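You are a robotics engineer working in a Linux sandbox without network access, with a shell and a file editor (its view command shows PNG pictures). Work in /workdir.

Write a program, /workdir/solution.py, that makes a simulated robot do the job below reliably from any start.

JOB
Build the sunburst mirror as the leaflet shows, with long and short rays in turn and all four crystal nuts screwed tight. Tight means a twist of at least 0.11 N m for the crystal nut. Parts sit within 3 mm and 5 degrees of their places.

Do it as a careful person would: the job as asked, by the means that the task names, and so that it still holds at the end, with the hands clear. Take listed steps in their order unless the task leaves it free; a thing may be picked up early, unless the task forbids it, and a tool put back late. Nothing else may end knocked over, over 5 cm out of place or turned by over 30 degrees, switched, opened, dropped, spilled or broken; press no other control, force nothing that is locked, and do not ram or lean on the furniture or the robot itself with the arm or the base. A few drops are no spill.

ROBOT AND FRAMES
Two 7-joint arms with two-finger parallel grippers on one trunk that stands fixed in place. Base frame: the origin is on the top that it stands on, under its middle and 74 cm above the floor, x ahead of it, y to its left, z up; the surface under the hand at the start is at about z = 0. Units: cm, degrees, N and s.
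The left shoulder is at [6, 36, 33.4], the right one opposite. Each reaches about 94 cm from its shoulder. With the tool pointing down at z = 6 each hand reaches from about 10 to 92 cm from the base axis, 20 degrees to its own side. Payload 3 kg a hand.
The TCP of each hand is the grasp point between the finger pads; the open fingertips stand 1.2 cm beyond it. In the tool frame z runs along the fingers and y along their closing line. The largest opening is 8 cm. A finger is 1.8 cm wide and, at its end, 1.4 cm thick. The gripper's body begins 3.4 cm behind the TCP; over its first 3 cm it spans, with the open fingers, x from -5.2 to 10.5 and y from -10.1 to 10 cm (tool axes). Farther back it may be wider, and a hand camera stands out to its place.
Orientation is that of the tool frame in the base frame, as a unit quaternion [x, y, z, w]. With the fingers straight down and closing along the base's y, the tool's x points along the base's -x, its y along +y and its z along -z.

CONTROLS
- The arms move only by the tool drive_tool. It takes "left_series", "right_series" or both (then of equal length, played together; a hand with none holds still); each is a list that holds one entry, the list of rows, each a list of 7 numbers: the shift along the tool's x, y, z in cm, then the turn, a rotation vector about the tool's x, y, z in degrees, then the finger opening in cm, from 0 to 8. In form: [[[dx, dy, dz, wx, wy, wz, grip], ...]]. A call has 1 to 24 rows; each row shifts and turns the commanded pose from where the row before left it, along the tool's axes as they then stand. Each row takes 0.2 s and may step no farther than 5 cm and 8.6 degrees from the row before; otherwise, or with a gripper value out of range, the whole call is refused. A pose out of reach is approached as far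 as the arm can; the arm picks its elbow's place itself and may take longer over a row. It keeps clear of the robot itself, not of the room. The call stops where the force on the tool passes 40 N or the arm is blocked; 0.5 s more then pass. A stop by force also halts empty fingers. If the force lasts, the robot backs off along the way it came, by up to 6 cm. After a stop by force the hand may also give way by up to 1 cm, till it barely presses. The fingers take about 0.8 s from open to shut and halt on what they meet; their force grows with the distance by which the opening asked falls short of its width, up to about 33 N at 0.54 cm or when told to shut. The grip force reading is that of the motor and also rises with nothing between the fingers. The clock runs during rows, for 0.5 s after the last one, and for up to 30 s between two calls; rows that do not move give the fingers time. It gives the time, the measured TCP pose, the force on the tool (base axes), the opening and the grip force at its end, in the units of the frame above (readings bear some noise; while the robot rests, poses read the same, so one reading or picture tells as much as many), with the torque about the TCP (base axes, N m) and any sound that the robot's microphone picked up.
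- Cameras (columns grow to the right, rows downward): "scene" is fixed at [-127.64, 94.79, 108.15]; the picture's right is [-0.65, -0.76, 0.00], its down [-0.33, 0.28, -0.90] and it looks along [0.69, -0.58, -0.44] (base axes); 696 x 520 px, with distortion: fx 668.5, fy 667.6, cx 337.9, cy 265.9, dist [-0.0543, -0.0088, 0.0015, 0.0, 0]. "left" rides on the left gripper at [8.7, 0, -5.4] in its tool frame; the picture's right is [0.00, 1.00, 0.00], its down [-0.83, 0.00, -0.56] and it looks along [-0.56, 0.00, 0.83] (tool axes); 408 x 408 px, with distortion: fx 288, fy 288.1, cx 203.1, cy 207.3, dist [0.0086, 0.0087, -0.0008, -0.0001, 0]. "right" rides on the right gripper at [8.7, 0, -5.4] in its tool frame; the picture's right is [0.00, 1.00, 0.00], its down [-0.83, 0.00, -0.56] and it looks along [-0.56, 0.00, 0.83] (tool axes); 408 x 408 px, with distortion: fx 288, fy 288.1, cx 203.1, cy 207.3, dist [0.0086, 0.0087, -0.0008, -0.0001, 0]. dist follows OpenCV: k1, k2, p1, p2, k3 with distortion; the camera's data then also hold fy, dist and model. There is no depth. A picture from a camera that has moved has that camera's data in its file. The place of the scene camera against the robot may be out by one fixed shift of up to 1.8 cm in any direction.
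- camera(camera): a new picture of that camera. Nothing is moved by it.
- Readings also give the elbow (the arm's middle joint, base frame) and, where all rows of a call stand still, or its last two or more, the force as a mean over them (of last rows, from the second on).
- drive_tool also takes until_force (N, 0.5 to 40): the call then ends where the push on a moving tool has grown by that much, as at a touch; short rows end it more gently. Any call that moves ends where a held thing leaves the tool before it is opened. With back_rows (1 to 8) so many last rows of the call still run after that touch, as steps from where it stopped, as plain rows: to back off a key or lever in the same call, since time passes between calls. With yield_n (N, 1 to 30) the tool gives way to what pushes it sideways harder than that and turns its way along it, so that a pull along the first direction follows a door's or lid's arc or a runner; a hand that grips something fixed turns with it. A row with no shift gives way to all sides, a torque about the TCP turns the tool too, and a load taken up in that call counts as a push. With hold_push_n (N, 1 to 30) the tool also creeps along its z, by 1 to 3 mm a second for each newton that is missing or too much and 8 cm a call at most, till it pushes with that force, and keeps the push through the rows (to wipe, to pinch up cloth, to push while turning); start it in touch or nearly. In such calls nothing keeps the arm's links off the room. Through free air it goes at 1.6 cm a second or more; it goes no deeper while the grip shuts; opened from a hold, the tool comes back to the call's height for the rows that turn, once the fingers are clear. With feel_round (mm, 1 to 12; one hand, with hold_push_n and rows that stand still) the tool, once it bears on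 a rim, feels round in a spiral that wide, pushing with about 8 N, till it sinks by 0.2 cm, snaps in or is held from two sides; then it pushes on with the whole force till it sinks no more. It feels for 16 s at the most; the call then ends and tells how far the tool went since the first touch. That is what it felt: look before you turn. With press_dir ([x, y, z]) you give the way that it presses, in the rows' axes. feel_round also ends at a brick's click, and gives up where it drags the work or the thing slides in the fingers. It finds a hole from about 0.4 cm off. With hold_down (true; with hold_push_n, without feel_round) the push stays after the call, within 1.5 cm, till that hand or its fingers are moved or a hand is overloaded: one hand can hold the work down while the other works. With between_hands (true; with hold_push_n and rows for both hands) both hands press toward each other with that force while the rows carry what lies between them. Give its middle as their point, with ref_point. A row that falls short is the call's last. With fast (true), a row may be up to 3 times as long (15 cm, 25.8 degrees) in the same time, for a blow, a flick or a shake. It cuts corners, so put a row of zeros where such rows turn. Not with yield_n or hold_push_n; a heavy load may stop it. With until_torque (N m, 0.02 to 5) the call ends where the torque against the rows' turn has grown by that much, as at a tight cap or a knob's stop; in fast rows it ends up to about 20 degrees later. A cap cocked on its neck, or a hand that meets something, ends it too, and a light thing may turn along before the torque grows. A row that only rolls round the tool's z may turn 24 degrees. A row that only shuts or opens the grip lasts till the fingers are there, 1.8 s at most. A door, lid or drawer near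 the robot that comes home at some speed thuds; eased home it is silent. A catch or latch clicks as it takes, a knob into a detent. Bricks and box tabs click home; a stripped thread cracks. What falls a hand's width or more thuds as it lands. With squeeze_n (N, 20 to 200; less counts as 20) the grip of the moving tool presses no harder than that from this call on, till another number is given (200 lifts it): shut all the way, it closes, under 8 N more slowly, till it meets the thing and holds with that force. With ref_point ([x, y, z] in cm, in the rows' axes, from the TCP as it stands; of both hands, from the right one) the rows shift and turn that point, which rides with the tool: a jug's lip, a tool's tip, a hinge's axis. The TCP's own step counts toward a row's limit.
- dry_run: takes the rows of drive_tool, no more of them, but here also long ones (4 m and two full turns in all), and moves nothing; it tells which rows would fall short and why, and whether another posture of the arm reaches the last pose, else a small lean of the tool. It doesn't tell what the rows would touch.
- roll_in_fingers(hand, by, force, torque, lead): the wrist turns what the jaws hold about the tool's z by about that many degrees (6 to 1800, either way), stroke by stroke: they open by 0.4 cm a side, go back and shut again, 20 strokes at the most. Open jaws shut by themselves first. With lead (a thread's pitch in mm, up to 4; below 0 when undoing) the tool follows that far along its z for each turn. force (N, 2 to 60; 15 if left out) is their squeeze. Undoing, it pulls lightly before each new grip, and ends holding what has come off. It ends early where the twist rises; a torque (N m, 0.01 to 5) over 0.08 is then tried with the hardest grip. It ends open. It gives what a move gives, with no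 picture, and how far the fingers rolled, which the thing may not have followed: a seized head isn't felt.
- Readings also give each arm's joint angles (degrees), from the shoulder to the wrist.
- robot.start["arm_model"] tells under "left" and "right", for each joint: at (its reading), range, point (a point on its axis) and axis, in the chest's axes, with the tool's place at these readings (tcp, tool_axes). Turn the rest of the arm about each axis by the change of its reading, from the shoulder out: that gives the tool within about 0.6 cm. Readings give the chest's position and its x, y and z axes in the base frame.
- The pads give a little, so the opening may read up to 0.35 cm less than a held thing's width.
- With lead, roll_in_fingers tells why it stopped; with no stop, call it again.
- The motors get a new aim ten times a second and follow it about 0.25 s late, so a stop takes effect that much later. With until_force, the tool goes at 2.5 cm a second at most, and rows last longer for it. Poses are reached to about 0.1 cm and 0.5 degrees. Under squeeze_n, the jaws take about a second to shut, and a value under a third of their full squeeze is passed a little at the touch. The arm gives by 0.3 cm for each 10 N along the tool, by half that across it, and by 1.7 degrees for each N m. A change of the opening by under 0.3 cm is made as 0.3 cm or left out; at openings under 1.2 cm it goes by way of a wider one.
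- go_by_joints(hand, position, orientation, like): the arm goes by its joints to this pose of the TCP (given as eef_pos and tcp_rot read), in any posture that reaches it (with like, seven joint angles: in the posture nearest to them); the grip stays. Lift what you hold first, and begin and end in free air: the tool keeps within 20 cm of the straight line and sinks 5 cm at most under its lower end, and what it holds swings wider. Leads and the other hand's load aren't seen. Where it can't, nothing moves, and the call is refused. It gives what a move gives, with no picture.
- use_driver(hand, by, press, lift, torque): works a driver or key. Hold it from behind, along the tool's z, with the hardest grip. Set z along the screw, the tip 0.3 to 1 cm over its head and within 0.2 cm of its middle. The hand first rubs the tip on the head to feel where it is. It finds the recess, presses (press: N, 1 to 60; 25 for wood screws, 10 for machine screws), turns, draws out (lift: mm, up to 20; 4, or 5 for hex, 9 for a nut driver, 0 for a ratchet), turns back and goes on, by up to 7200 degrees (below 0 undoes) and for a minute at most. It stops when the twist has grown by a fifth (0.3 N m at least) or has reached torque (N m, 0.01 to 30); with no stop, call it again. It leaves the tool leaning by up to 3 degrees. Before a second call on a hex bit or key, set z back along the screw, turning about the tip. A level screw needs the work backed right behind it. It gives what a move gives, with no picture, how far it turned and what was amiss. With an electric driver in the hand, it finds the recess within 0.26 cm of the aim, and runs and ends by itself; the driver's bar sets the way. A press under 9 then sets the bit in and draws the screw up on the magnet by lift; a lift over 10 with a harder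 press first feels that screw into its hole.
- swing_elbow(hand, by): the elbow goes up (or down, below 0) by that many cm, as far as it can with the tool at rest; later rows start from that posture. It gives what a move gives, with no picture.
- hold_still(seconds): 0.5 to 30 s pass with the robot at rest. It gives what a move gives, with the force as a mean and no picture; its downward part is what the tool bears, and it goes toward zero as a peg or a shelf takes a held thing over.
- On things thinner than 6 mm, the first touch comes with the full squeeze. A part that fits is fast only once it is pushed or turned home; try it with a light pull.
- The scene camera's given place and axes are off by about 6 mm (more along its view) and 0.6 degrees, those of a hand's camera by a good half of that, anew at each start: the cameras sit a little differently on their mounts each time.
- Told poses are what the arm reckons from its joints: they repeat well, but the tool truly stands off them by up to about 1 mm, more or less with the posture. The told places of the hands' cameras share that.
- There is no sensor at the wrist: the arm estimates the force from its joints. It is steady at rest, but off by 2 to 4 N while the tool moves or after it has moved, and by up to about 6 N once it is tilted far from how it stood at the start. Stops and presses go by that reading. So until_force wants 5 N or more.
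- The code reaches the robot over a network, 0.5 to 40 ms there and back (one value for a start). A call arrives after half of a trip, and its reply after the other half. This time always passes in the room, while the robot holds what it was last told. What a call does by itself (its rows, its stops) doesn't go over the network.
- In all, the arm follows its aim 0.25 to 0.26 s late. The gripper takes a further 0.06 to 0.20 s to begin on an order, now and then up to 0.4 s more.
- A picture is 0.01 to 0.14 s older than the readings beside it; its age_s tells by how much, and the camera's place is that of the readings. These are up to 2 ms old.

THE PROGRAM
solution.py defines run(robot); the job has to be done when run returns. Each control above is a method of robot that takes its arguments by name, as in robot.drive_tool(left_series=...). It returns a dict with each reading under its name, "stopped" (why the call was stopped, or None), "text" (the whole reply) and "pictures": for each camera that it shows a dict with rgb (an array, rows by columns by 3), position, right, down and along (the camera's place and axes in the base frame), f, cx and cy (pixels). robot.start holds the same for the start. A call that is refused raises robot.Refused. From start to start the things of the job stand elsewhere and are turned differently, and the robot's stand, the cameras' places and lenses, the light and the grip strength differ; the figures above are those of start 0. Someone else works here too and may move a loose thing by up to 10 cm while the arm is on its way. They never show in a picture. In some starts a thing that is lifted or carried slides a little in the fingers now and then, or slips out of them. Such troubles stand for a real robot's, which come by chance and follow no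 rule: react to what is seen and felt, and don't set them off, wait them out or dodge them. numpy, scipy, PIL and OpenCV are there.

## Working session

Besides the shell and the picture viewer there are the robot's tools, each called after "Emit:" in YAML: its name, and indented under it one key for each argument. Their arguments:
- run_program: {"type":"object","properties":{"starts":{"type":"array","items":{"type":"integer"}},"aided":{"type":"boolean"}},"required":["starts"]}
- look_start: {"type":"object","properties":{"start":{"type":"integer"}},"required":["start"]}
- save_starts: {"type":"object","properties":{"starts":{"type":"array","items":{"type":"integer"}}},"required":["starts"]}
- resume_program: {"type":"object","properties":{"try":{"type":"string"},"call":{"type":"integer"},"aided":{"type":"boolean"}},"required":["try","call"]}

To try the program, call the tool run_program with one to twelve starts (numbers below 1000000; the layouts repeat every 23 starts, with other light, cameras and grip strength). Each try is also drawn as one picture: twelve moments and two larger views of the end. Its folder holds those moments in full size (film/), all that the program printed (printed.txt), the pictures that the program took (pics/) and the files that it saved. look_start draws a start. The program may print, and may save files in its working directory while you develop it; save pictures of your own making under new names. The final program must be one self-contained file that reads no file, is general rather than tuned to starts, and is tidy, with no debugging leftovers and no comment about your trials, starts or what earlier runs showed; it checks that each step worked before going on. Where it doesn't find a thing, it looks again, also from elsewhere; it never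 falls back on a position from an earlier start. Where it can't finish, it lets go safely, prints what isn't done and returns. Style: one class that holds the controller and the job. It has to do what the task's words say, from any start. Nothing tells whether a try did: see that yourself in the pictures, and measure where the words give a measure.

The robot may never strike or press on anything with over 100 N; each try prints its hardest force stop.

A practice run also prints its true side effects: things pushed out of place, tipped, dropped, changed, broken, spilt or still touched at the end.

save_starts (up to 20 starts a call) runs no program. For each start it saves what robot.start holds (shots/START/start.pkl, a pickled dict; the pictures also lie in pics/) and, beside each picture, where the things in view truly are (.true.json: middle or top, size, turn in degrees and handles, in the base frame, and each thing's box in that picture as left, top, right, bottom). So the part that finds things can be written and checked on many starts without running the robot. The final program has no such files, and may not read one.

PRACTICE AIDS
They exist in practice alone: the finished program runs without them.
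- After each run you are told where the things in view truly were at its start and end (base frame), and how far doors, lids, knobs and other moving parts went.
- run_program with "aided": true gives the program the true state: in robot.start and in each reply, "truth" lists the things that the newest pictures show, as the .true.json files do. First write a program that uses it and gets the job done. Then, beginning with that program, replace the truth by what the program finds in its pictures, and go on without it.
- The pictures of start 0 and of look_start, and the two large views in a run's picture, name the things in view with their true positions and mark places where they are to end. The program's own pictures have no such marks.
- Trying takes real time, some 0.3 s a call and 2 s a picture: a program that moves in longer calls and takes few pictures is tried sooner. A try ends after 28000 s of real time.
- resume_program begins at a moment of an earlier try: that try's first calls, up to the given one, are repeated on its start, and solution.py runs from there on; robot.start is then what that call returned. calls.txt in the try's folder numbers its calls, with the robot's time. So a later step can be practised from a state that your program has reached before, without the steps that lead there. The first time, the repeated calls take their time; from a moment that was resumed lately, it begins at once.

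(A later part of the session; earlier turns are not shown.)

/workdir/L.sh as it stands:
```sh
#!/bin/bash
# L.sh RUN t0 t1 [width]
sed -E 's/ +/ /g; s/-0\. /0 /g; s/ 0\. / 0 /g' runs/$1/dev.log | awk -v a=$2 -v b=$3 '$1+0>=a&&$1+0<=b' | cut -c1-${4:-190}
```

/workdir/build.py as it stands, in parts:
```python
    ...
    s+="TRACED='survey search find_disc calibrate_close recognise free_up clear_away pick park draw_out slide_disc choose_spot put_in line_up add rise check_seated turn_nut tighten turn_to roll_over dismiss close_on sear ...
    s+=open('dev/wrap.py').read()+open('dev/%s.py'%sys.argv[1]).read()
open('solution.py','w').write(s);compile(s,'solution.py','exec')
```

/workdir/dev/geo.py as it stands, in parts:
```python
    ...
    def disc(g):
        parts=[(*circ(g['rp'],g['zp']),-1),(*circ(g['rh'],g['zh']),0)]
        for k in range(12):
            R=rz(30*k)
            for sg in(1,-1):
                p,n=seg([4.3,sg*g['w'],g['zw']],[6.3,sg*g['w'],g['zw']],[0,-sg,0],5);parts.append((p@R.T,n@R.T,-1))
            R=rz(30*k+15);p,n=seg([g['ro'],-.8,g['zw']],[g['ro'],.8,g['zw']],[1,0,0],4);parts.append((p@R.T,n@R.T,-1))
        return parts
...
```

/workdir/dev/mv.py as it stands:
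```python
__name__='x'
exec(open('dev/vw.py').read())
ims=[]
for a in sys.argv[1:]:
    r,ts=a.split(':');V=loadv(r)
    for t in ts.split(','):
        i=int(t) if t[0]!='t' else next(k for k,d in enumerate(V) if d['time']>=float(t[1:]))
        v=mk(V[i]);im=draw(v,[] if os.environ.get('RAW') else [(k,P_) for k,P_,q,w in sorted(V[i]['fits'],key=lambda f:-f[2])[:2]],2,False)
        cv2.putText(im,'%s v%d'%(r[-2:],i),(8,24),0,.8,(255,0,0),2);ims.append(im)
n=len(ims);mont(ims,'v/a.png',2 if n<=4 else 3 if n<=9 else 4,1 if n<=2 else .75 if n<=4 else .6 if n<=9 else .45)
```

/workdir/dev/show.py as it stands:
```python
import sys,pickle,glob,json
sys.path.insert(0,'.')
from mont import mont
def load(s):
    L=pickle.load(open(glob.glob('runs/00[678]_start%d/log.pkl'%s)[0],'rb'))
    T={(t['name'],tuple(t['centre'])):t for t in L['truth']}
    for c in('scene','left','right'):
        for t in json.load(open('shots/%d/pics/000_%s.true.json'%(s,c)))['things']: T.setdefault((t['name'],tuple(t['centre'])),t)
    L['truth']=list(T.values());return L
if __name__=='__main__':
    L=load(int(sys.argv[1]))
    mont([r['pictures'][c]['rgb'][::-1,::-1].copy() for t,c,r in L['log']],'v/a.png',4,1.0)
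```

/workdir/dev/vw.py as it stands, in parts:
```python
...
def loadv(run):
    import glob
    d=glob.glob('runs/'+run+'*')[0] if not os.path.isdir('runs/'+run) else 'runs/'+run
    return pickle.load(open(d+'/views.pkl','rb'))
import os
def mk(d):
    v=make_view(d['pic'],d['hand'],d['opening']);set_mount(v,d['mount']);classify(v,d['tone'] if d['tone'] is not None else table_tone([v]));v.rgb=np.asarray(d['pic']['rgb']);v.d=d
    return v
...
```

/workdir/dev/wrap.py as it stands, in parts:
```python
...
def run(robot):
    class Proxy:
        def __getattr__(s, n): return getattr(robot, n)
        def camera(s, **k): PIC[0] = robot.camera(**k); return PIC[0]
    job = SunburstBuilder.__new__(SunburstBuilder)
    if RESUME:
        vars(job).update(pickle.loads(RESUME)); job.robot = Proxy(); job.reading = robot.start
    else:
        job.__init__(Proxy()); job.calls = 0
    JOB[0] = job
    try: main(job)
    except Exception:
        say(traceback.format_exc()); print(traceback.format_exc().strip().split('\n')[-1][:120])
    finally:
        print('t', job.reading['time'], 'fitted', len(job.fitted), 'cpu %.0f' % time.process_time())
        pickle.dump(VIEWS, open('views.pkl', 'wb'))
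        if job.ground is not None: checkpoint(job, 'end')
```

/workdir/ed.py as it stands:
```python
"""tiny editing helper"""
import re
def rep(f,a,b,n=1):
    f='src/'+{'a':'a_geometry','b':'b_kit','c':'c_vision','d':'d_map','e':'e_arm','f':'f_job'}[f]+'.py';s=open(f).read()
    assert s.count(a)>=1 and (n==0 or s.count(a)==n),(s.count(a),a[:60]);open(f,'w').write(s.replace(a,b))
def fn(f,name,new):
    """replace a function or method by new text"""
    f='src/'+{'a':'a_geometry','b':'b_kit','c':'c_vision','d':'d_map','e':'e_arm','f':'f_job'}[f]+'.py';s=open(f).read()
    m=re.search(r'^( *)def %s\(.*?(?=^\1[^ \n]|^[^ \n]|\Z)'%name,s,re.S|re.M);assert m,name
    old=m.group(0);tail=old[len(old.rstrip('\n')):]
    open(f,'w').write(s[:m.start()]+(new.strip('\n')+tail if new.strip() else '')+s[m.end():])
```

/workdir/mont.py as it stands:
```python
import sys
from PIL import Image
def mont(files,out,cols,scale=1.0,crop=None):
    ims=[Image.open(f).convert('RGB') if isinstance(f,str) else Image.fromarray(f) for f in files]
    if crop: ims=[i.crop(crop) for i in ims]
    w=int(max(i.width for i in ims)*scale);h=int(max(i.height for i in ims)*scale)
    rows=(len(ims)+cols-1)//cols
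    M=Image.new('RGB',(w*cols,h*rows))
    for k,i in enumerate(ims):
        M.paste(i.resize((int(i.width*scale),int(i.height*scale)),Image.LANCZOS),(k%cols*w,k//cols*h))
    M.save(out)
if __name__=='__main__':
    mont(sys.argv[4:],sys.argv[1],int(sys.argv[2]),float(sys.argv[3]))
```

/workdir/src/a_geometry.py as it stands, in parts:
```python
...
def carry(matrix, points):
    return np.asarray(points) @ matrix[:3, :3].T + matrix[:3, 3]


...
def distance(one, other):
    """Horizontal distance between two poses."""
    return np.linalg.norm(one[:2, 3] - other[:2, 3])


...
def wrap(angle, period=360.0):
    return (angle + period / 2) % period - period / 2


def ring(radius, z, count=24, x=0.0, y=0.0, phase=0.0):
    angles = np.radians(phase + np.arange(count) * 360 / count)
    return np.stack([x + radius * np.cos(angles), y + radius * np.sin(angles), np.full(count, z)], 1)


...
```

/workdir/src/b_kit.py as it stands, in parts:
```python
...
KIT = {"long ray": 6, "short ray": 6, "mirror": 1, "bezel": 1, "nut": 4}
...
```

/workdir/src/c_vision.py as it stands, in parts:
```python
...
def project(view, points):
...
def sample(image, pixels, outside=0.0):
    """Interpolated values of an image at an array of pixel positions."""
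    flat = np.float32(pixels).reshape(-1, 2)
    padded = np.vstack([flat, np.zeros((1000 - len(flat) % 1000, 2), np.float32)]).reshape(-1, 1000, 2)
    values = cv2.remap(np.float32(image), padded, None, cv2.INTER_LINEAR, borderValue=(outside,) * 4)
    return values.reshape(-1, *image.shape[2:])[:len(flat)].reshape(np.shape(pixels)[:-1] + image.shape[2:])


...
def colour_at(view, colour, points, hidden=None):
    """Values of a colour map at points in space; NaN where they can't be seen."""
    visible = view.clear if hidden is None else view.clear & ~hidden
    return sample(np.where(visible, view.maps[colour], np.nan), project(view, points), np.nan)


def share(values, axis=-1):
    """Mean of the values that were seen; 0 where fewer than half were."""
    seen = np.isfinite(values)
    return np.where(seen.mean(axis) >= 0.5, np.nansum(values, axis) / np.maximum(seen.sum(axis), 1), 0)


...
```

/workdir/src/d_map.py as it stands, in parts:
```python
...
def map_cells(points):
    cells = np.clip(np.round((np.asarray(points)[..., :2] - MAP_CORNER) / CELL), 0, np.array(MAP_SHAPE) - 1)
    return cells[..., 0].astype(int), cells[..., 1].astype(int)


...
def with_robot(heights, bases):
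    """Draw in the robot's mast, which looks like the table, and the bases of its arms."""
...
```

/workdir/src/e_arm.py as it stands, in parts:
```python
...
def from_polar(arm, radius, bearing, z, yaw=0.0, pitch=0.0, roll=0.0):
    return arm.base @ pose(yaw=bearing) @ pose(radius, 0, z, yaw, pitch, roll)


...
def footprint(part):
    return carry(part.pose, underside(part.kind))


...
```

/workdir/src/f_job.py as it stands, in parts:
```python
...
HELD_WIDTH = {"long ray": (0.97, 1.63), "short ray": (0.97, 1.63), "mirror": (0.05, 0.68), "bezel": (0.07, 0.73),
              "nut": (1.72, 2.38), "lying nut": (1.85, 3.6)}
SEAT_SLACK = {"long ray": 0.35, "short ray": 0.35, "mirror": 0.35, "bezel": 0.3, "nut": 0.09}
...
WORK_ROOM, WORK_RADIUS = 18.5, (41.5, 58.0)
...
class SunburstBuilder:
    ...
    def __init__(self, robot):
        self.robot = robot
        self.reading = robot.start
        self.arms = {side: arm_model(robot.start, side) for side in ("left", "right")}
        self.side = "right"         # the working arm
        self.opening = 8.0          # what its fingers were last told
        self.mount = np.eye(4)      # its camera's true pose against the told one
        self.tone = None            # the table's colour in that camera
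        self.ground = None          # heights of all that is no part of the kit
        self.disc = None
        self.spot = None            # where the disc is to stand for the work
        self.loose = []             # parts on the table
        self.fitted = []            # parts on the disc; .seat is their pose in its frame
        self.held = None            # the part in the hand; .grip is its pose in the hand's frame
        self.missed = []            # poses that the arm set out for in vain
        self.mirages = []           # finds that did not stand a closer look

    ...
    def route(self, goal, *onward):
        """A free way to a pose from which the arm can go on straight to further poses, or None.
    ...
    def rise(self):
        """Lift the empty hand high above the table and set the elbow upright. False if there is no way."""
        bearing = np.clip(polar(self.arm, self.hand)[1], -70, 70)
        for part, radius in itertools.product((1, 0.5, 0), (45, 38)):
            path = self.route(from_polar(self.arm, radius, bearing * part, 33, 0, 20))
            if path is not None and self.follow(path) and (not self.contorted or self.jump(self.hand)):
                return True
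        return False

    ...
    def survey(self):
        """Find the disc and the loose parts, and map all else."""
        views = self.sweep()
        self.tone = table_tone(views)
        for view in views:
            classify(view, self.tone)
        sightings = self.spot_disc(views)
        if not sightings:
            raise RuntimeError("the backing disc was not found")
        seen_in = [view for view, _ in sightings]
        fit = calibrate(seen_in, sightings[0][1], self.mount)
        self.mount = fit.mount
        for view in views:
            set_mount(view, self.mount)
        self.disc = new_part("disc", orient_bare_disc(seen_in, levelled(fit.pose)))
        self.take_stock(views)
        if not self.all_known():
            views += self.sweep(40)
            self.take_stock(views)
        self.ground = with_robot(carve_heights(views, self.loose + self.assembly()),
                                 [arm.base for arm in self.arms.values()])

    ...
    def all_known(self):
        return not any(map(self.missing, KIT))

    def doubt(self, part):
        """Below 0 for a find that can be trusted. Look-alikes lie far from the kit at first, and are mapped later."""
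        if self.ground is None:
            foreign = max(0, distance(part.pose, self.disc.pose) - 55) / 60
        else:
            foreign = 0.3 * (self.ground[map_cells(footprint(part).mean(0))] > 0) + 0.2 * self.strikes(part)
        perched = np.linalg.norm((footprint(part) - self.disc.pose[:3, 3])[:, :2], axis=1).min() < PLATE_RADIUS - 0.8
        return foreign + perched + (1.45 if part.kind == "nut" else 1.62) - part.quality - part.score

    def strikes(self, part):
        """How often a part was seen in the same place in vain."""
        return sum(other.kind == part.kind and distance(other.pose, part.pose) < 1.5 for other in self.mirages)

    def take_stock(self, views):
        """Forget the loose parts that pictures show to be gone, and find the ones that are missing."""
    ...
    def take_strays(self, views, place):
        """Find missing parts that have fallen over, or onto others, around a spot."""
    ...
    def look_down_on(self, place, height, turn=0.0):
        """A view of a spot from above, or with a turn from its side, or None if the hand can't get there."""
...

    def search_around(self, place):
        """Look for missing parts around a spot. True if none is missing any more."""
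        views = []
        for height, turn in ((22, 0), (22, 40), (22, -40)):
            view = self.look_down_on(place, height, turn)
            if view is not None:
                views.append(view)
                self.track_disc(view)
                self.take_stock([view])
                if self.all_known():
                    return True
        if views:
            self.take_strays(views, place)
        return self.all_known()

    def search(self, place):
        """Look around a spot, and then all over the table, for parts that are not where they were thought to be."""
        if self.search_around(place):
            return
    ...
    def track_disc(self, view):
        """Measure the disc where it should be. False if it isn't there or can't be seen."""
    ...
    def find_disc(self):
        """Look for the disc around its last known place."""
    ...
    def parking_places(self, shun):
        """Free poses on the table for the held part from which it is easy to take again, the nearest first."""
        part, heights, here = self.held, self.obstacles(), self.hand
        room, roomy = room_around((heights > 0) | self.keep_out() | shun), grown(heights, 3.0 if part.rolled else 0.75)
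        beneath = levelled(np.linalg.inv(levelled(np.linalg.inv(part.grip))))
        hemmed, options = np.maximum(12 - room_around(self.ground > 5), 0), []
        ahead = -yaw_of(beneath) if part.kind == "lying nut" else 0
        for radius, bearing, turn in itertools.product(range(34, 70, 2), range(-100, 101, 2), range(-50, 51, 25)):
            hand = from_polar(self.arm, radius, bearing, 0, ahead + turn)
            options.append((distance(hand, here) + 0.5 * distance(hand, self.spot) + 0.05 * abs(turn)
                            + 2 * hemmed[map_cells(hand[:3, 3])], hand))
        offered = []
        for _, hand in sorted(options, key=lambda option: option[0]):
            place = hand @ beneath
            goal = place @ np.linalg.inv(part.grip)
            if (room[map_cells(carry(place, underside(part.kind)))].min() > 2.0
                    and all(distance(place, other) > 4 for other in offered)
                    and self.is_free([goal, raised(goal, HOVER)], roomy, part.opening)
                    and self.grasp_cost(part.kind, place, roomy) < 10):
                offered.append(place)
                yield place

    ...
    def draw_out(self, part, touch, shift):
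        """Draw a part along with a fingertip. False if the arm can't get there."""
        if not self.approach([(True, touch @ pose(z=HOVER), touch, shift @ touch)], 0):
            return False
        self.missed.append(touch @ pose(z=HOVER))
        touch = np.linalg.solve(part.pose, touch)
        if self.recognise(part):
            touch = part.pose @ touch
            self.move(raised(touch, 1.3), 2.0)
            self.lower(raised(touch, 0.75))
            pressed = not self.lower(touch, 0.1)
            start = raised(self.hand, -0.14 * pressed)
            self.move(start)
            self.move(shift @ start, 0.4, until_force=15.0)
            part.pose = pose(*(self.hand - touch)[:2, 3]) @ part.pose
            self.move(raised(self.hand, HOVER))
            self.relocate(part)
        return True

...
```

```bash
cd /workdir && export OMP_NUM_THREADS=1 OPENBLAS_NUM_THREADS=1; RAW=1 python dev/mv.py 025_start106:19,t114.4,t133.3 025_start111:22,t133.4,t227; grep -n "237.6 s\|237\.[0-9] s" runs/026_start111/calls.txt; cat dev/m5.py dev/off.py; cat dev/sim.py | head -120
```

```text
173:173 237.6 s drive_tool
174:174 237.6 s dry_run
175:175 237.7 s dry_run
176:176 237.7 s dry_run
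177:177 237.8 s dry_run
178:178 237.8 s dry_run
179:179 237.8 s dry_run
180:180 237.9 s dry_run
181:181 237.9 s dry_run
def main(j):
    try: j.build()
    finally:
        if j.ground is not None: checkpoint(j,'last')
        j.withdraw()
"""offline helpers"""
import sys,pickle,glob,time
sys.path.insert(0,'dev');sys.path.insert(0,'.')
from show import load
from mont import mont
for f in sorted(glob.glob('src/[a-y]_*.py')): exec(compile(open(f).read(),f,'exec'),globals())
np.set_printoptions(precision=2,suppress=True,linewidth=160)
def hand_of(reply,h):
    T=pose(*reply[h+'_eef_pos']);T[:3,:3]=Rotation.from_quat(reply[h+'_tcp_rot']).as_matrix();return T@HAND_TO_TOOL
def survey_views(s):
    L=load(s);d=pickle.load(open(f'shots/{s}/start.pkl','rb'));out=[]
    for t,c,r in L['log']:
        v0=make_view(d['pictures'][c],np.eye(4),8);M=np.linalg.solve(v0.told,hand_of(d,c))
        v=make_view(r['pictures'][c],np.eye(4),8);v.hand=v.told@M;set_mount(v,np.eye(4));v.tag=t;v.cam=c;v.rgb=r['pictures'][c]['rgb'];out.append(v)
    return L,out
NAMES={'long gold ray':'long ray','short silver ray':'short ray','gold-rimmed mirror':'mirror','copper bezel':'bezel','crystal nut':'nut','backing disc':'disc'}
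def true_parts(T):
    out=[]
    for t in T:
        if t['name'] in NAMES:
            k=NAMES[t['name']];P=pose(*t['centre'][:2],0,t['yaw'])
            if k in GEM_AT: P=P@pose(x=-(GEM_AT[k]+.78+RAY_START)/2)
            out.append(SimpleNamespace(kind=k,pose=P))
    return out
def draw(v,items,sc=2,mask=True):
    im=cv2.resize(v.rgb,None,fx=sc,fy=sc,interpolation=cv2.INTER_CUBIC)
    if mask:
        for c in cv2.findContours(np.uint8(~v.clear),cv2.RETR_LIST,cv2.CHAIN_APPROX_NONE)[0]: cv2.polylines(im,[c*sc],True,(255,255,0),1)
    for k,P in items:
        for u in project(v,carry(P,edges_of(k,eye_in(v,P))[:,:3])): cv2.circle(im,tuple(np.round((u+.5)*sc-.5).astype(int).tolist()),1 if sc>1 else 0,(0,255,0),-1)
    return im
"""kinematic test of the planner on the surveyed maps, with random moves of parts"""
exec(open('dev/off.py').read())
import traceback,collections
class Fake:
    def __init__(s,st): s.start=st;s.Refused=KeyError
    def dry_run(s,**k): return dict(text='every row is in reach')
class Sim(SunburstBuilder):
    def sethand(j,T):
        j.reading=dict(j.reading,stopped=None);j.reading[j.side+'_eef_pos']=T[:3,3];j.reading[j.side+'_tcp_rot']=Rotation.from_matrix((T@HAND_TO_TOOL)[:3,:3]).as_quat()
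        q=solve_joints(j.arm,T)
        if q is not None: j.reading[j.side+'_joint angles']=q
        else: j.ev['noik']+=1
    def call(j,c,**k):
        if c=='drive_tool':
            T=j.hand@HAND_TO_TOOL
            for r in k[j.side+'_series'][0]: T=T@nudge(r[:6])
            j.sethand(T@HAND_TO_TOOL);j.reading[j.side+'_width']=max(j.opening,j.w if j.opening==0 else 0)
            if j.held: j.top=max(j.top,j.hand[2,3])
    def look(j): return None
    def track(j,v,p): return True
    def track_disc(j,v): return True
    def measure_held(j,v): return True
    def is_seated(j,*a): return True
    def turn_nut(j,*a): return True
    def take_stock(j,*a): pass
    def jump(j,g): j.sethand(g);return True
    def find_disc(j): assert j.look_down_on(j.disc.pose,22) is None
    def relocate(j,p): j.ev['reloc']+=1
    def draw_out(j,r,t,s):
        ok=super().draw_out(r,t,s);j.ev['drag%d/%.1f'%(polar(j.arm,t)[4],t[2,3])]+=ok;return ok
    def pick(j,p):
        if j.rng.uniform()<j.pm and not hasattr(p,'moved'):
            p.moved=1;H=j.obstacles([p])
            for _ in range(50):
                T=pose(*carry(pose(yaw=j.rng.uniform(0,360)),[j.rng.uniform(4,10),0,0]))@p.pose
                if not grown(H,.5)[map_cells(carry(T,underside(p.kind)))].any(): p.pose=T;j.ev['moved']+=1;break
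        j.w=np.mean(HELD_WIDTH[p.kind]);j.last=p;return super().pick(p)
    def park(j,*a): j.ev['park']+=1;return super().park(*a)
    def clear_away(j,*a): j.ev['clear']+=1;return super().clear_away(*a)
    def slide_disc(j): j.w=.45;j.ev['slide']+=1;super().slide_disc();j.disc.pose=pose(*j.spot[:2,3],0,yaw_of(j.disc.pose))
    def follow(j,path):
        if j.held:
            z=max(p[2,3] for p in path)
            j.ev['high']+=z>12;j.zs+=[carry(p,j.cargo())[:,2].min() for p in path]
        return super().follow(path)
def make(s,seed=0,pm=0):
    H,parts,hand=pickle.load(open(f'v/map{s}.pkl','rb'));st=pickle.load(open(f'shots/{s}/start.pkl','rb'))
    j=Sim(Fake(st));j.side=hand;j.ev=collections.Counter();j.rng=np.random.default_rng(seed*100+s);j.pm=pm;j.w=0;j.zs=[];j.top=0
    P=map_points();H=H.copy();H[(np.hypot(P[...,0]+2,P[...,1])<10.6)&(P[...,0]>-7)]=0
    if hand=='left': H[(P[...,0]>-1)&(P[...,0]<30)&(P[...,1]<-6)&(P[...,1]>-45)&(np.hypot(P[...,0]-6,P[...,1]+36)>9)&((P[...,0]>5)|(P[...,1]>-27))]=0
    j.ground=with_robot(H,[a.base for a in j.arms.values()])
    parts=[new_part(p.kind,p.pose) for p in parts];j.disc=[p for p in parts if p.kind=='disc'][0];j.loose=[p for p in parts if p.kind!='disc']
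    j.sethand(from_polar(j.arm,36,0,31,0,27));return j
if __name__=='__main__':
  seed,pm=int(sys.argv[1]),float(sys.argv[2])
  for s in map(int,sys.argv[3:]):
    j=make(s,seed,pm);t=time.time();msg='ok'
    try:
        j.place_disc()
        for _ in range(80):
            if j.lacking(): j.add(j.lacking()[0])
        j.tighten_nuts()
    except RuntimeError as e: msg=str(e)+' '+str(polar(j.arm,j.last.pose)[:4].round())+str(j.last.pose[:2,3].round())
    print(s,j.side[0],len(j.fitted),'spot',polar(j.arm,j.disc.pose)[:2].round(),dict(j.ev),'z>2: %.2f of %d'%(np.mean(np.array(j.zs)>2),len(j.zs)),'%.0fs'%(time.time()-t),msg,flush=True)
```

View /workdir/v/a.png

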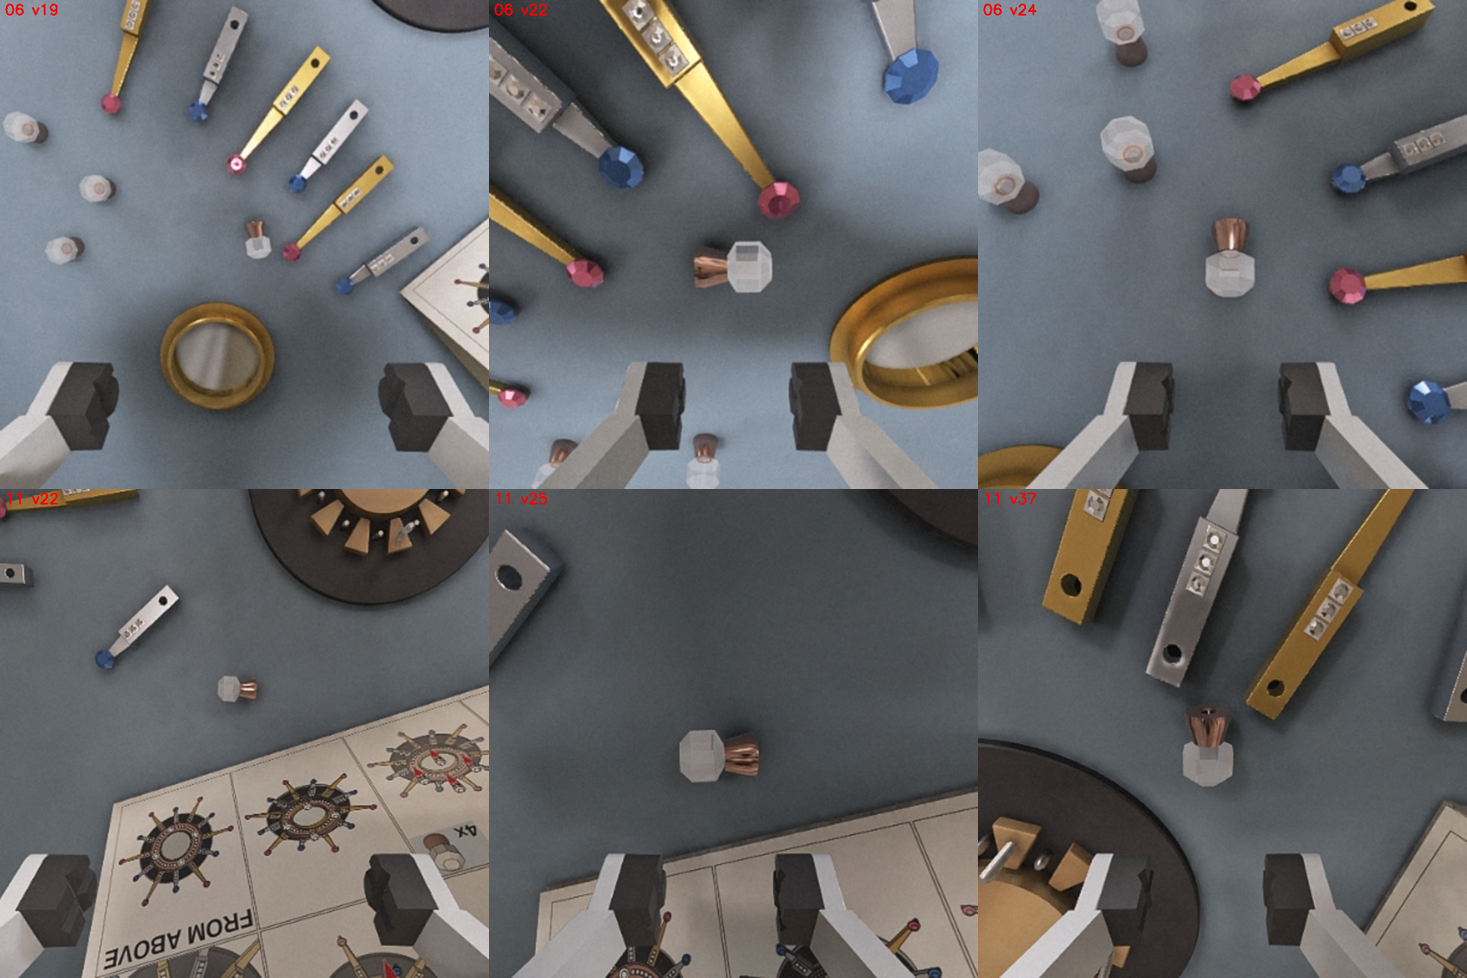

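```bash
cd /workdir && export OMP_NUM_THREADS=1 OPENBLAS_NUM_THREADS=1; cat > /tmp/t.py <<'E'
__name__='x'
exec(open('dev/vw.py').read())
for f in sorted(glob.glob('runs/0[12]*/views.pkl')):
    try: V=pickle.load(open(f,'rb'))
    except Exception as e: continue
    n=[i for i,d in enumerate(V) if 'fitted' in d and any(p.kind=='bezel' for p in d['fitted'])]
    m=[i for i in n if any(p.kind=='nut' for p in V[i]['fitted'])]
    if n: print(f,len(V),len(n),len(m),[i for i in n if V[i]['hand'][2,3]>15])
E
python /tmp/t.py
```

```text
runs/012_start0/views.pkl 9 1 0 []
runs/013_start0/views.pkl 18 18 9 []
```

```bash
cd /workdir && grep -h "PARK lying" runs/026_*/dev.log | sed -E 's/.* (y-?[0-9]+)\.[0-9] t.* w/\1 /' | awk '{a[$1]=a[$1]" "$2} END{for(k in a)print k,a[k]}' | cut -c1-260; ./L.sh 026_start106 262 300 170 | grep -v "turn_to\|<pick\|<recog\| fit \|hold_" | head -30;  ./L.sh 026_start114 1370 1640 130 | grep "close_on\|DROP\|FOUND\|RECOV\|limit\|draw_out\|dismiss\|PARK\|FAILED\|<free_up"
```

```text
y150  2.13
y0  1.96 1.98 1.98 1.97 1.98 1.98 1.98 1.98 1.98 1.98 1.98 1.98 1.98 1.98 1.98 1.98 1.98 1.98 1.98 1.97 2.07 1.91 1.99
y60  3.22
y90  3.19 3.05 3.12 3.08 3.04 3.04 3.16 3.48 3.06 3.17 3.13 3.10 3.10 3.13
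y-90  3.06 3.06 3.07 3.12 3.12 3.02 3.10 3.05 3.10 3.23 3.04 3.07 3.06
y-180  1.97 1.97 1.98 2.02 2.03 1.98 1.98 2.03 1.99 1.98 1.95
 264.3 .167 drive 10 (13.10,3.70,22.01 y79.8 t25.1) w3.63 F [1.5, -1.5, -0.2] T -0.08 q [ 37 93 133 -31 28] 
 265.6 .168 drive 2 (13.10,3.69,22.00 y79.8 t25.1) w8.00 F [1.5, -1.5, -0.2] T -0.08 q [ 37 93 133 -31 28] 
 265.6 look v36
 265.6 rise
 269.0 .170 drive 5 (21.43,6.24,32.96 y70.2 t19.8) w8.00 F [1.2, -0.6, -0.3] T -0.09 q [ 36 102 120 -28 26] 
 272.7 .171 go_by (21.41,6.26,32.96 y70.0 t19.7) w8.00 F [1.7, -1.4, 0.3] T -0.04 q [ -4 5 122 0 0] 
 274.7 .172 drive 7 (19.99,1.79,21.96 y110.3 t25.1) w8.00 F [0.7, -1.0, 1.5] T 0.13 q [ -4 9 139 -14 -27] 
 275.6 .173 drive 2 (19.99,1.79,21.97 y110.2 t25.1) w8.00 F [0.7, -1.0, 1.4] T 0.14 q [ -4 9 138 -14 -27] 
 275.6 look v37
 279.3 .175 drive 9 (6.00,10.48,22.03 y49.8 t24.9) w8.00 F [1.6, -0.6, 0.4] T 0.01 q [ 6 15 127 13 28] 
 280.2 .176 drive 2 (6.02,10.47,22.04 y49.8 t24.9) w8.00 F [1.5, -0.6, 0.5] T 0.01 q [ 6 15 127 13 28] 
 280.2 look v38
 280.2 take_strays [v36 v37 v38] (12.21,-1.18,1.83 y140.5 t30.5)
 280.2 <search_around True cpu9
 280.2 <search None cpu9
 280.2 FOUND lying nut (25.80,-2.57,-0.05 y78.9 t0.2) disc (26.93,20.60,-0.05 y22.6 t0.2)
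 280.2 pick lying nut(25.80,-2.57,-0.05 y78.9 t0.2)
 287.9 .178 drive 2 (6.02,10.47,22.03 y49.8 t24.9) w3.17 F [1.6, -0.7, 0.4] T 0.01 q [ 6 15 127 13 28] 
 290.1 .179 drive 8 (26.69,1.91,5.40 y79.1 t49.7) w3.17 F [1.3, -1.6, -0.2] T 0.0 q [ 37 3 112 -12 -6] 
 290.1 recognise lying nut(25.80,-2.57,-0.05 y78.9 t0.2)
 290.1 look v39
 290.1 dismiss lying nut(25.80,-2.57,-0.05 y78.9 t0.2)
 290.1 search (25.80,-2.57,-0.05 y78.9 t0.2)
 290.1 search_around (25.80,-2.57,-0.05 y78.9 t0.2)
 291.8 .181 drive 5 (28.35,1.79,22.09 y59.7 t25.0) w3.17 F [1.7, 0.0, 1.1] T -0.02 q [ 4 3 128 0 0] 
 293.1 .182 drive 2 (28.35,1.80,22.08 y59.7 t25.0) w7.98 F [1.8, -0.1, 1.0] T -0.03 q [ 4 3 128 0 0] 
 293.1 look v40
 296.0 .184 drive 6 (34.12,-2.38,21.96 y90.0 t25.2) w7.98 F [2.1, -1.6, 0.5] T 0.03 q [ 2 2 132 -15 -26] 
 296.9 .185 drive 2 (34.10,-2.37,21.96 y90.0 t25.2) w7.98 F [2.1, -1.7, 0.5] T 0.03 q [ 2 2 132 -15 -26] 
 296.9 look v41
1372.7 close_on nut(25.49,7.84,0.00 y120.9 t0.0) (0.00,0.00,2.90 y-22.5 t0.0)
1378.2 RECOVERED 2 90 s
1381.6 DROP (47.33,11.52,4.81 y93.3 t18.1)
1388.6 FOUND nut (47.28,21.56,0.00 y11.2 t0.0) disc (13.71,11.90,0.03 y-37.9 t0.0)
1390.6 <free_up False cpu0
1390.6 dismiss nut(47.28,21.56,0.00 y11.2 t0.0)
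1395.1 <free_up False cpu0
1399.4 <free_up False cpu0
1399.4 dismiss lying nut(47.57,22.37,-0.06 y84.6 t0.0)
1467.3 <dismiss None cpu12
1482.8 dismiss lying nut(58.69,7.91,0.05 y22.9 t0.2)
1499.9 <free_up False cpu0
1505.6 <free_up False cpu0
1505.6 dismiss lying nut(47.53,20.96,0.13 y-88.5 t0.2)
1518.0 <free_up False cpu0
1522.6 <free_up False cpu0
1522.6 FAILED a lying nut lies where it can't be reached
1535.2 close_on nut(20.19,-65.58,0.00 y15.9 t0.0) (0.00,0.00,2.90 y-67.5 t0.0)
1554.4 DROP (54.69,11.54,4.69 y121.8 t16.0)
1559.8 FOUND nut (62.44,18.00,0.00 y21.7 t0.0) disc (20.90,-1.89,0.03 y-27.5 t0.0)
1564.5 dismiss nut(62.44,18.00,0.00 y21.7 t0.0)
1581.4 close_on lying nut(62.25,17.52,-0.04 y-133.3 t0.9) (-0.15,0.26,1.40 y-150.0 t0.0)
1587.3 PARK lying nut (0.05,0.30,-1.43 y150.0 t0.0) w2.13
1613.5 dismiss lying nut(24.70,1.75,0.00 y64.0 t0.0)
1620.2 <free_up False cpu0
1620.2 dismiss nut(29.62,29.21,0.00 y37.9 t0.0)
1632.2 dismiss lying nut(46.16,20.49,3.53 y-87.4 t0.4)
```

```bash
cd /workdir && python - <<'E'
import json,glob
for s in (114,106):
    seen={}
    for f in glob.glob(f'shots/{s}/**/*.true.json',recursive=True):
        d=json.load(open(f));d=d if isinstance(d,list) else d.get('things',d)
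        for t in d: seen[(t['name'],tuple(round(x) for x in t['centre']))]=t['size']
    print(s,[(k,v) for k,v in seen.items() if 'ray' not in k[0]])
E
./L.sh 026_start114 1581 1622 170 | grep -v "turn_to\|<pick\|<recog\|fit disc\|hold_" | awk '!/ fit / || $1!=last {print} / fit /{last=$1}' | head -50
```

```text
114 [(('backing disc', (30, -30, 2)), [20.4, 20.4, 3.4]), (('gold-rimmed mirror', (46, -73, 1)), [10.7, 10.7, 1.6]), (('copper bezel', (20, 9, 1)), [14.4, 14.4, 1.6]), (('crystal nut', (20, -66, 2)), [2.2, 2.2, 3.1])]
106 [(('backing disc', (28, -36, 2)), [20.4, 20.4, 3.4]), (('gold-rimmed mirror', (38, -78, 1)), [10.7, 10.7, 1.6]), (('copper bezel', (28, 14, 1)), [14.4, 14.4, 1.6]), (('crystal nut', (13, -72, 2)), [2.2, 2.2, 3.1]), (('crystal nut', (20, -72, 2)), [2.2, 2.2, 3.1]), (('crystal nut', (26, -69, 2)), [2.2, 2.2, 3.1])]
1581.4 .998 drive 6 (62.55,17.49,7.52 y77.4 t0.4) w3.16 F [-1.4, -0.8, 0.2] T 0.06 q [ 64 -13 57 13 -39] 
1581.4 recognise lying nut(62.25,17.42,0.13 y-132.5 t0.6)
1581.4 look v238
1581.4 fit lying nut q0.67 n60 d [-0.08 -0.08 -0.17 0.17 -0.27 -0.73] (62.25,17.52,-0.04 y-133.3 t0.9) 
1581.4 close_on lying nut(62.25,17.52,-0.04 y-133.3 t0.9) (-0.15,0.26,1.40 y-150.0 t0.0)
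1582.4 .1000 drive 2 (62.58,17.49,4.61 y76.9 t0.9) w3.77 F [-0.7, 1.3, 0.4] T 0.02 q [ 67 -12 54 13 -38] 
1584.9 .1001 drive 10 (62.51,17.44,1.39 y76.4 t1.2) w3.77 F [-1.9, -2.2, -2.0] T 0.2 q [ 71 -12 52 12 -37] 
1586.0 .1002 drive 2 (62.52,17.44,1.39 y76.4 t1.2) w2.13 F [-1.9, -2.2, -2.0] T 0.2 q [ 71 -12 52 12 -37] 
1587.3 .1003 drive 4 (62.59,17.51,4.38 y76.4 t1.2) w2.13 F [-1.4, 0.8, 1.0] T -0.1 q [ 68 -12 54 12 -37] 
1587.3 PARK lying nut (0.05,0.30,-1.43 y150.0 t0.0) w2.13
1587.3 park
1594.2 .1004 drive 24 (34.86,-3.51,4.37 y126.0 t1.1) w2.13 F [-2.5, -0.6, 0.1] T 0.19 q [ 19 -6 148 4 -80] 
1599.1 .1005 drive 22 (24.51,1.64,2.15 y-85.9 t0.2) w2.13 F [-1.1, -0.2, 0.0] T 0.34 q [ 24 19 147 -40 -180] 
1599.1 look v239
1599.1 measure_held v239
1599.1 fit lying nut q0.50 n28 d [-0.2 -0.01 0 0.01 -0.02 0.06] (24.74,1.43,0.72 y64.2 t0.2) 
1600.2 .1007 drive 2 (24.57,1.93,2.46 y-85.9 t0.2) w2.13 F [-0.8, -1.0, -0.1] T 0.1 q [ 24 20 147 -39 -181] 
1601.9 .1008 drive 6 (24.71,2.00,1.42 y-86.0 t0.2) w2.13 F [-0.8, -0.4, -0.7] T 0.07 q [ 26 18 146 -40 -180] 
1603.0 .1009 drive 2 (24.71,2.00,1.42 y-86.0 t0.2) w3.84 F [-0.9, -0.4, -0.6] T 0.08 q [ 26 18 146 -40 -180] 
1604.4 .1010 drive 4 (24.68,1.93,6.43 y-86.0 t0.2) w3.84 F [-0.4, -0.6, -0.1] T 0.06 q [ 17 31 150 -29 -189] 
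1604.4 pick lying nut(24.70,1.75,0.00 y64.0 t0.0)
1605.5 .1011 drive 2 (24.67,1.93,6.42 y-86.0 t0.2) w3.23 F [-0.3, -0.5, -0.1] T 0.07 q [ 17 31 150 -29 -189] 
1611.0 .1012 drive 24 (26.15,4.86,5.72 y119.1 t37.2) w3.23 F [-1.5, -1.0, 0.0] T 0.2 q [ 37 -43 127 -1 -44] 
1613.5 .1013 drive 10 (26.73,5.92,5.51 y63.9 t50.3) w3.23 F [-1.3, 0.1, 0.6] T 0.15 q [ 52 -40 100 24 -19] 
1613.5 recognise lying nut(24.70,1.75,0.00 y64.0 t0.0)
1613.5 look v240
1613.5 fit lying nut q0.53 n58 d [ 0.32 0.06 -0.05 -0.07 0.02 -0.32] (24.79,2.05,-0.05 y63.7 t0.1) 
1613.5 dismiss lying nut(24.70,1.75,0.00 y64.0 t0.0)
1613.5 search (24.70,1.75,0.00 y64.0 t0.0)
1613.5 search_around (24.70,1.75,0.00 y64.0 t0.0)
1614.8 .1015 swing (26.75,5.91,5.52 y63.9 t50.3) w3.23 F [-1.1, 0.1, 1.3] T 0.22 q [ 45 -21 100 11 -9] | right hand out of reach, approached as far as the arm can: row 1
1616.4 .1016 drive 5 (26.92,6.08,21.96 y63.7 t24.8) w3.23 F [-1.0, -0.3, 0.1] T 0.12 q [ 10 -24 122 4 -3] 
1617.9 .1017 drive 2 (26.92,6.09,21.94 y63.7 t24.9) w7.99 F [-0.9, -0.3, 0.1] T 0.12 q [ 10 -24 122 4 -3] 
1617.9 look v241
1617.9 pick nut(29.62,29.21,0.00 y37.9 t0.0)
1620.2 .1019 drive 2 (26.92,6.09,21.94 y63.7 t24.9) w3.40 F [-0.9, -0.3, 0.1] T 0.12 q [ 10 -24 122 4 -3] 
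1620.2 free_up nut(29.62,29.21,0.00 y37.9 t0.0)
1620.2 <free_up False cpu0
1620.2 dismiss nut(29.62,29.21,0.00 y37.9 t0.0)
1620.2 search (29.62,29.21,0.00 y37.9 t0.0)
1620.2 search_around (29.62,29.21,0.00 y37.9 t0.0)
```

```bash
cd /workdir && for f in runs/01[6-9]*/dev.log runs/02*/dev.log; do python - $f <<'E'
import sys,re
L=[re.sub(' +',' ',l.strip()) for l in open(sys.argv[1])]
try:
    i=next(k for k,l in enumerate(L) if ' survey' in l);j=next(k for k,l in enumerate(L) if 'calibrate_close' in l)
except StopIteration: sys.exit()
n=sum(' look ' in l for l in L[i:j]);nx=next((l for l in L[j:] if re.match(r'[\d.]+ (pick|search|slide|choose|add)',l)),'')
if n>12 or 'search' in nx: print(sys.argv[1],n,nx[:60])
E
done; ls v/*.pkl | head -3; ls runs | wc -l
```

```text
runs/017_start49/dev.log 24 158.0 choose_spot arr
runs/021_start49/dev.log 24 173.5 search (29.94,-39.03,6.98 y141.1 t12.0)
v/cal0.pkl
v/cal1.pkl
v/cal10.pkl
113
```

```bash
cd /workdir && cp -r src /tmp/src_bak6 && cat > /tmp/e.py <<'E'
import sys;sys.path.insert(0,'.')
from ed import *
rep('f','"lying nut": (1.85, 3.6)}','"lying nut": (1.85, 3.3)}')
rep('f','''        for part, radius in itertools.product((1, 0.5, 0), (45, 38)):
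            path = self.route(from_polar(self.arm, radius, bearing * part, 33, 0, 20))''',
'''        for part, (radius, pitch) in itertools.product((1, 0.5, 0), ((45, 20), (38, 20), (42, 42))):
            path = self.route(from_polar(self.arm, radius, bearing * part, 33, 0, pitch))''')
rep('f','''        self.ground = None          # heights of all that is no part of the kit
''','''        self.ground = None          # heights of all that is no part of the kit
        self.overlooked = []        # kinds that the survey found too few of, so that it may have mapped one
''')
rep('f','''        self.ground = with_robot(carve''','''        self.overlooked = list(filter(self.missing, KIT))
        self.ground = with_robot(carve''')
rep('f','''            foreign = 0.3 * (self.ground[map_cells(footprint(part).mean(0))] > 0) + 0.2 * self.strikes(part)
''','''            mapped = self.ground[map_cells(footprint(part).mean(0))] > 0
            foreign = mapped * (0.3 if part.kind in self.overlooked else 1) + 0.2 * self.strikes(part)
''')
fn('f','search_around','''
    def search_around(self, place):
        """Look for missing parts around a spot. True if none is missing any more."""
        views, disc_known = [], distance(place, self.disc.pose) > WORK_ROOM
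        for height, turn in ((22, 0), (22, 40), (22, -40)):
            view = self.look_down_on(place, height, turn)
            if view is not None:
                views.append(view)
                disc_known |= self.track_disc(view)
                self.take_stock([view])
                if self.all_known():
                    return True
        if not disc_known:
            self.find_disc()
        if views:
            self.take_strays(views, place)
        return self.all_known()
''')
rep('f','        offered = []\n','        offered = [part.pose]\n')
rep('f','-0.14 * pressed','-0.1 * pressed')
s=open('dev/wrap.py').read()
s=s.replace("        pickle.dump(VIEWS, open('views.pkl', 'wb'))","        for n in range(0, len(VIEWS), 60): pickle.dump(VIEWS[n:n + 60], open('views%02d.pkl' % (n // 60), 'wb'))")
open('dev/wrap.py','w').write(s)
s=open('dev/vw.py').read()
s=s.replace("    return pickle.load(open(d+'/views.pkl','rb'))","    return sum((pickle.load(open(f,'rb')) for f in sorted(glob.glob(d+'/views*.pkl'))),[])")
open('dev/vw.py','w').write(s)
E
python /tmp/e.py; df -h . | tail -1; grep -h -A2 "recognise lying" runs/026_*/dev.log | grep "fit lying" | sed -E 's/.* q([0-9.]+) .*/\1/' | sort | tr '\n' ' '
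```

```text
/dev/vda        252G  4.0G   78G   5% /
0.10 0.17 0.20 0.25 0.29 0.31 0.34 0.34 0.34 0.34 0.34 0.34 0.36 0.36 0.38 0.39 0.39 0.40 0.44 0.45 0.47 0.48 0.48 0.48 0.48 0.48 0.48 0.48 0.49 0.52 0.53 0.53 0.54 0.56 0.57 0.58 0.58 0.60 0.60 0.60 0.60 0.60 0.62 0.62 0.64 0.64 0.65 0.65 0.67 0.67 0.67 0.69 0.69 0.69 0.69 0.69 0.70 0.71 0.71 0.72 0.72 0.72 0.73 0.73 0.73 0.73 0.74 0.74 0.74 0.74 0.74 0.74 0.74 0.75 0.76 0.76 0.76 0.76 0.77 0.77 0.77 0.77 0.78 0.78 0.78 0.79 0.79 0.80 0.80 0.81 0.81 0.81 0.81 0.81 0.81 0.82 0.82 0.82 0.83 0.83 0.83 0.83 0.83 0.83 0.83 0.84 0.84 0.84 0.84 0.85 0.85 0.86 0.86 0.86 0.86 0.86 0.87 0.87 0.87 0.88 0.88 0.88 0.88 0.88 0.88 0.88 0.88 0.88 0.89 0.89 0.89 0.89 0.90 0.90 0.90 0.90 0.90 0.91 0.91 0.91 0.91 0.92 0.92 0.92 0.93 0.93 0.93 0.93 0.93 0.93 0.93 0.93 0.94 0.94 0.95 0.95 0.95 0.95 0.95 0.96 0.96 0.97 0.97 0.97 0.97 0.97 0.98 1.00 1.00 
```

```bash
cd /workdir && export OMP_NUM_THREADS=1 OPENBLAS_NUM_THREADS=1; cat > /tmp/t.py <<'E'
__name__='x'
exec(open('dev/vw.py').read())
V=loadv('013_start0');ims=[]
for i,d in enumerate(V):
    nuts=[p for p in d['fitted'] if p.kind=='nut']
    if not nuts: continue
    v=mk(d);ims.append(v.rgb)
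    for p in nuts:
        pts=carry(d['disc']@p.seat,np.vstack([ring(.7,2.1,12),ring(.35,2.1,6)]))
        t=sample(v.tones-np.float32(d['tone']),project(v,pts),np.nan)
        print(i,[round(float(share(colour_at(v,c,pts))),2) for c in('warm','pink','blue','dark')],np.nanmean(t,0),np.nanstd(t,0))
mont(ims[-3:],'v/a.png',3,1.2)
E
python /tmp/t.py 2>&1 | tail -20
```

```text
/tmp/t.py:11: RuntimeWarning: Mean of empty slice
  print(i,[round(float(share(colour_at(v,c,pts))),2) for c in('warm','pink','blue','dark')],np.nanmean(t,0),np.nanstd(t,0))
numpy/lib/_nanfunctions_impl.py:2015: RuntimeWarning: Degrees of freedom <= 0 for slice.
  var = nanvar(a, axis=axis, dtype=dtype, out=out, ddof=ddof,
9 [0.07, 0.0, 0.0, 0.0] [-0.28 -0.03  0.2 ] [0.04 0.01 0.06]
10 [0.0, 0.0, 0.0, 0.0] [nan nan nan] [nan nan nan]
11 [0.05, 0.0, 0.0, 0.01] [-0.21 -0.02  0.05] [0.08 0.01 0.11]
12 [0.03, 0.0, 0.0, 0.0] [-0.19 -0.01  0.14] [0.07 0.01 0.08]
13 [0.02, 0.0, 0.0, 0.0] [-0.17 -0.02  0.01] [0.06 0.01 0.07]
14 [0.0, 0.0, 0.0, 0.0] [-0.29 -0.03  0.29] [0.04 0.01 0.03]
15 [0.0, 0.0, 0.0, 0.0] [-0.3  -0.02  0.21] [0.04 0.01 0.05]
16 [0.0, 0.0, 0.0, 0.0] [-0.17 -0.01  0.13] [0.06 0.01 0.03]
17 [0.0, 0.0, 0.0, 0.0] [-0.29 -0.02 -0.07] [0.09 0.02 0.33]
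17 [0.13, 0.0, 0.0, 0.0] [-0.3  -0.02  0.17] [0.06 0.01 0.08]
```

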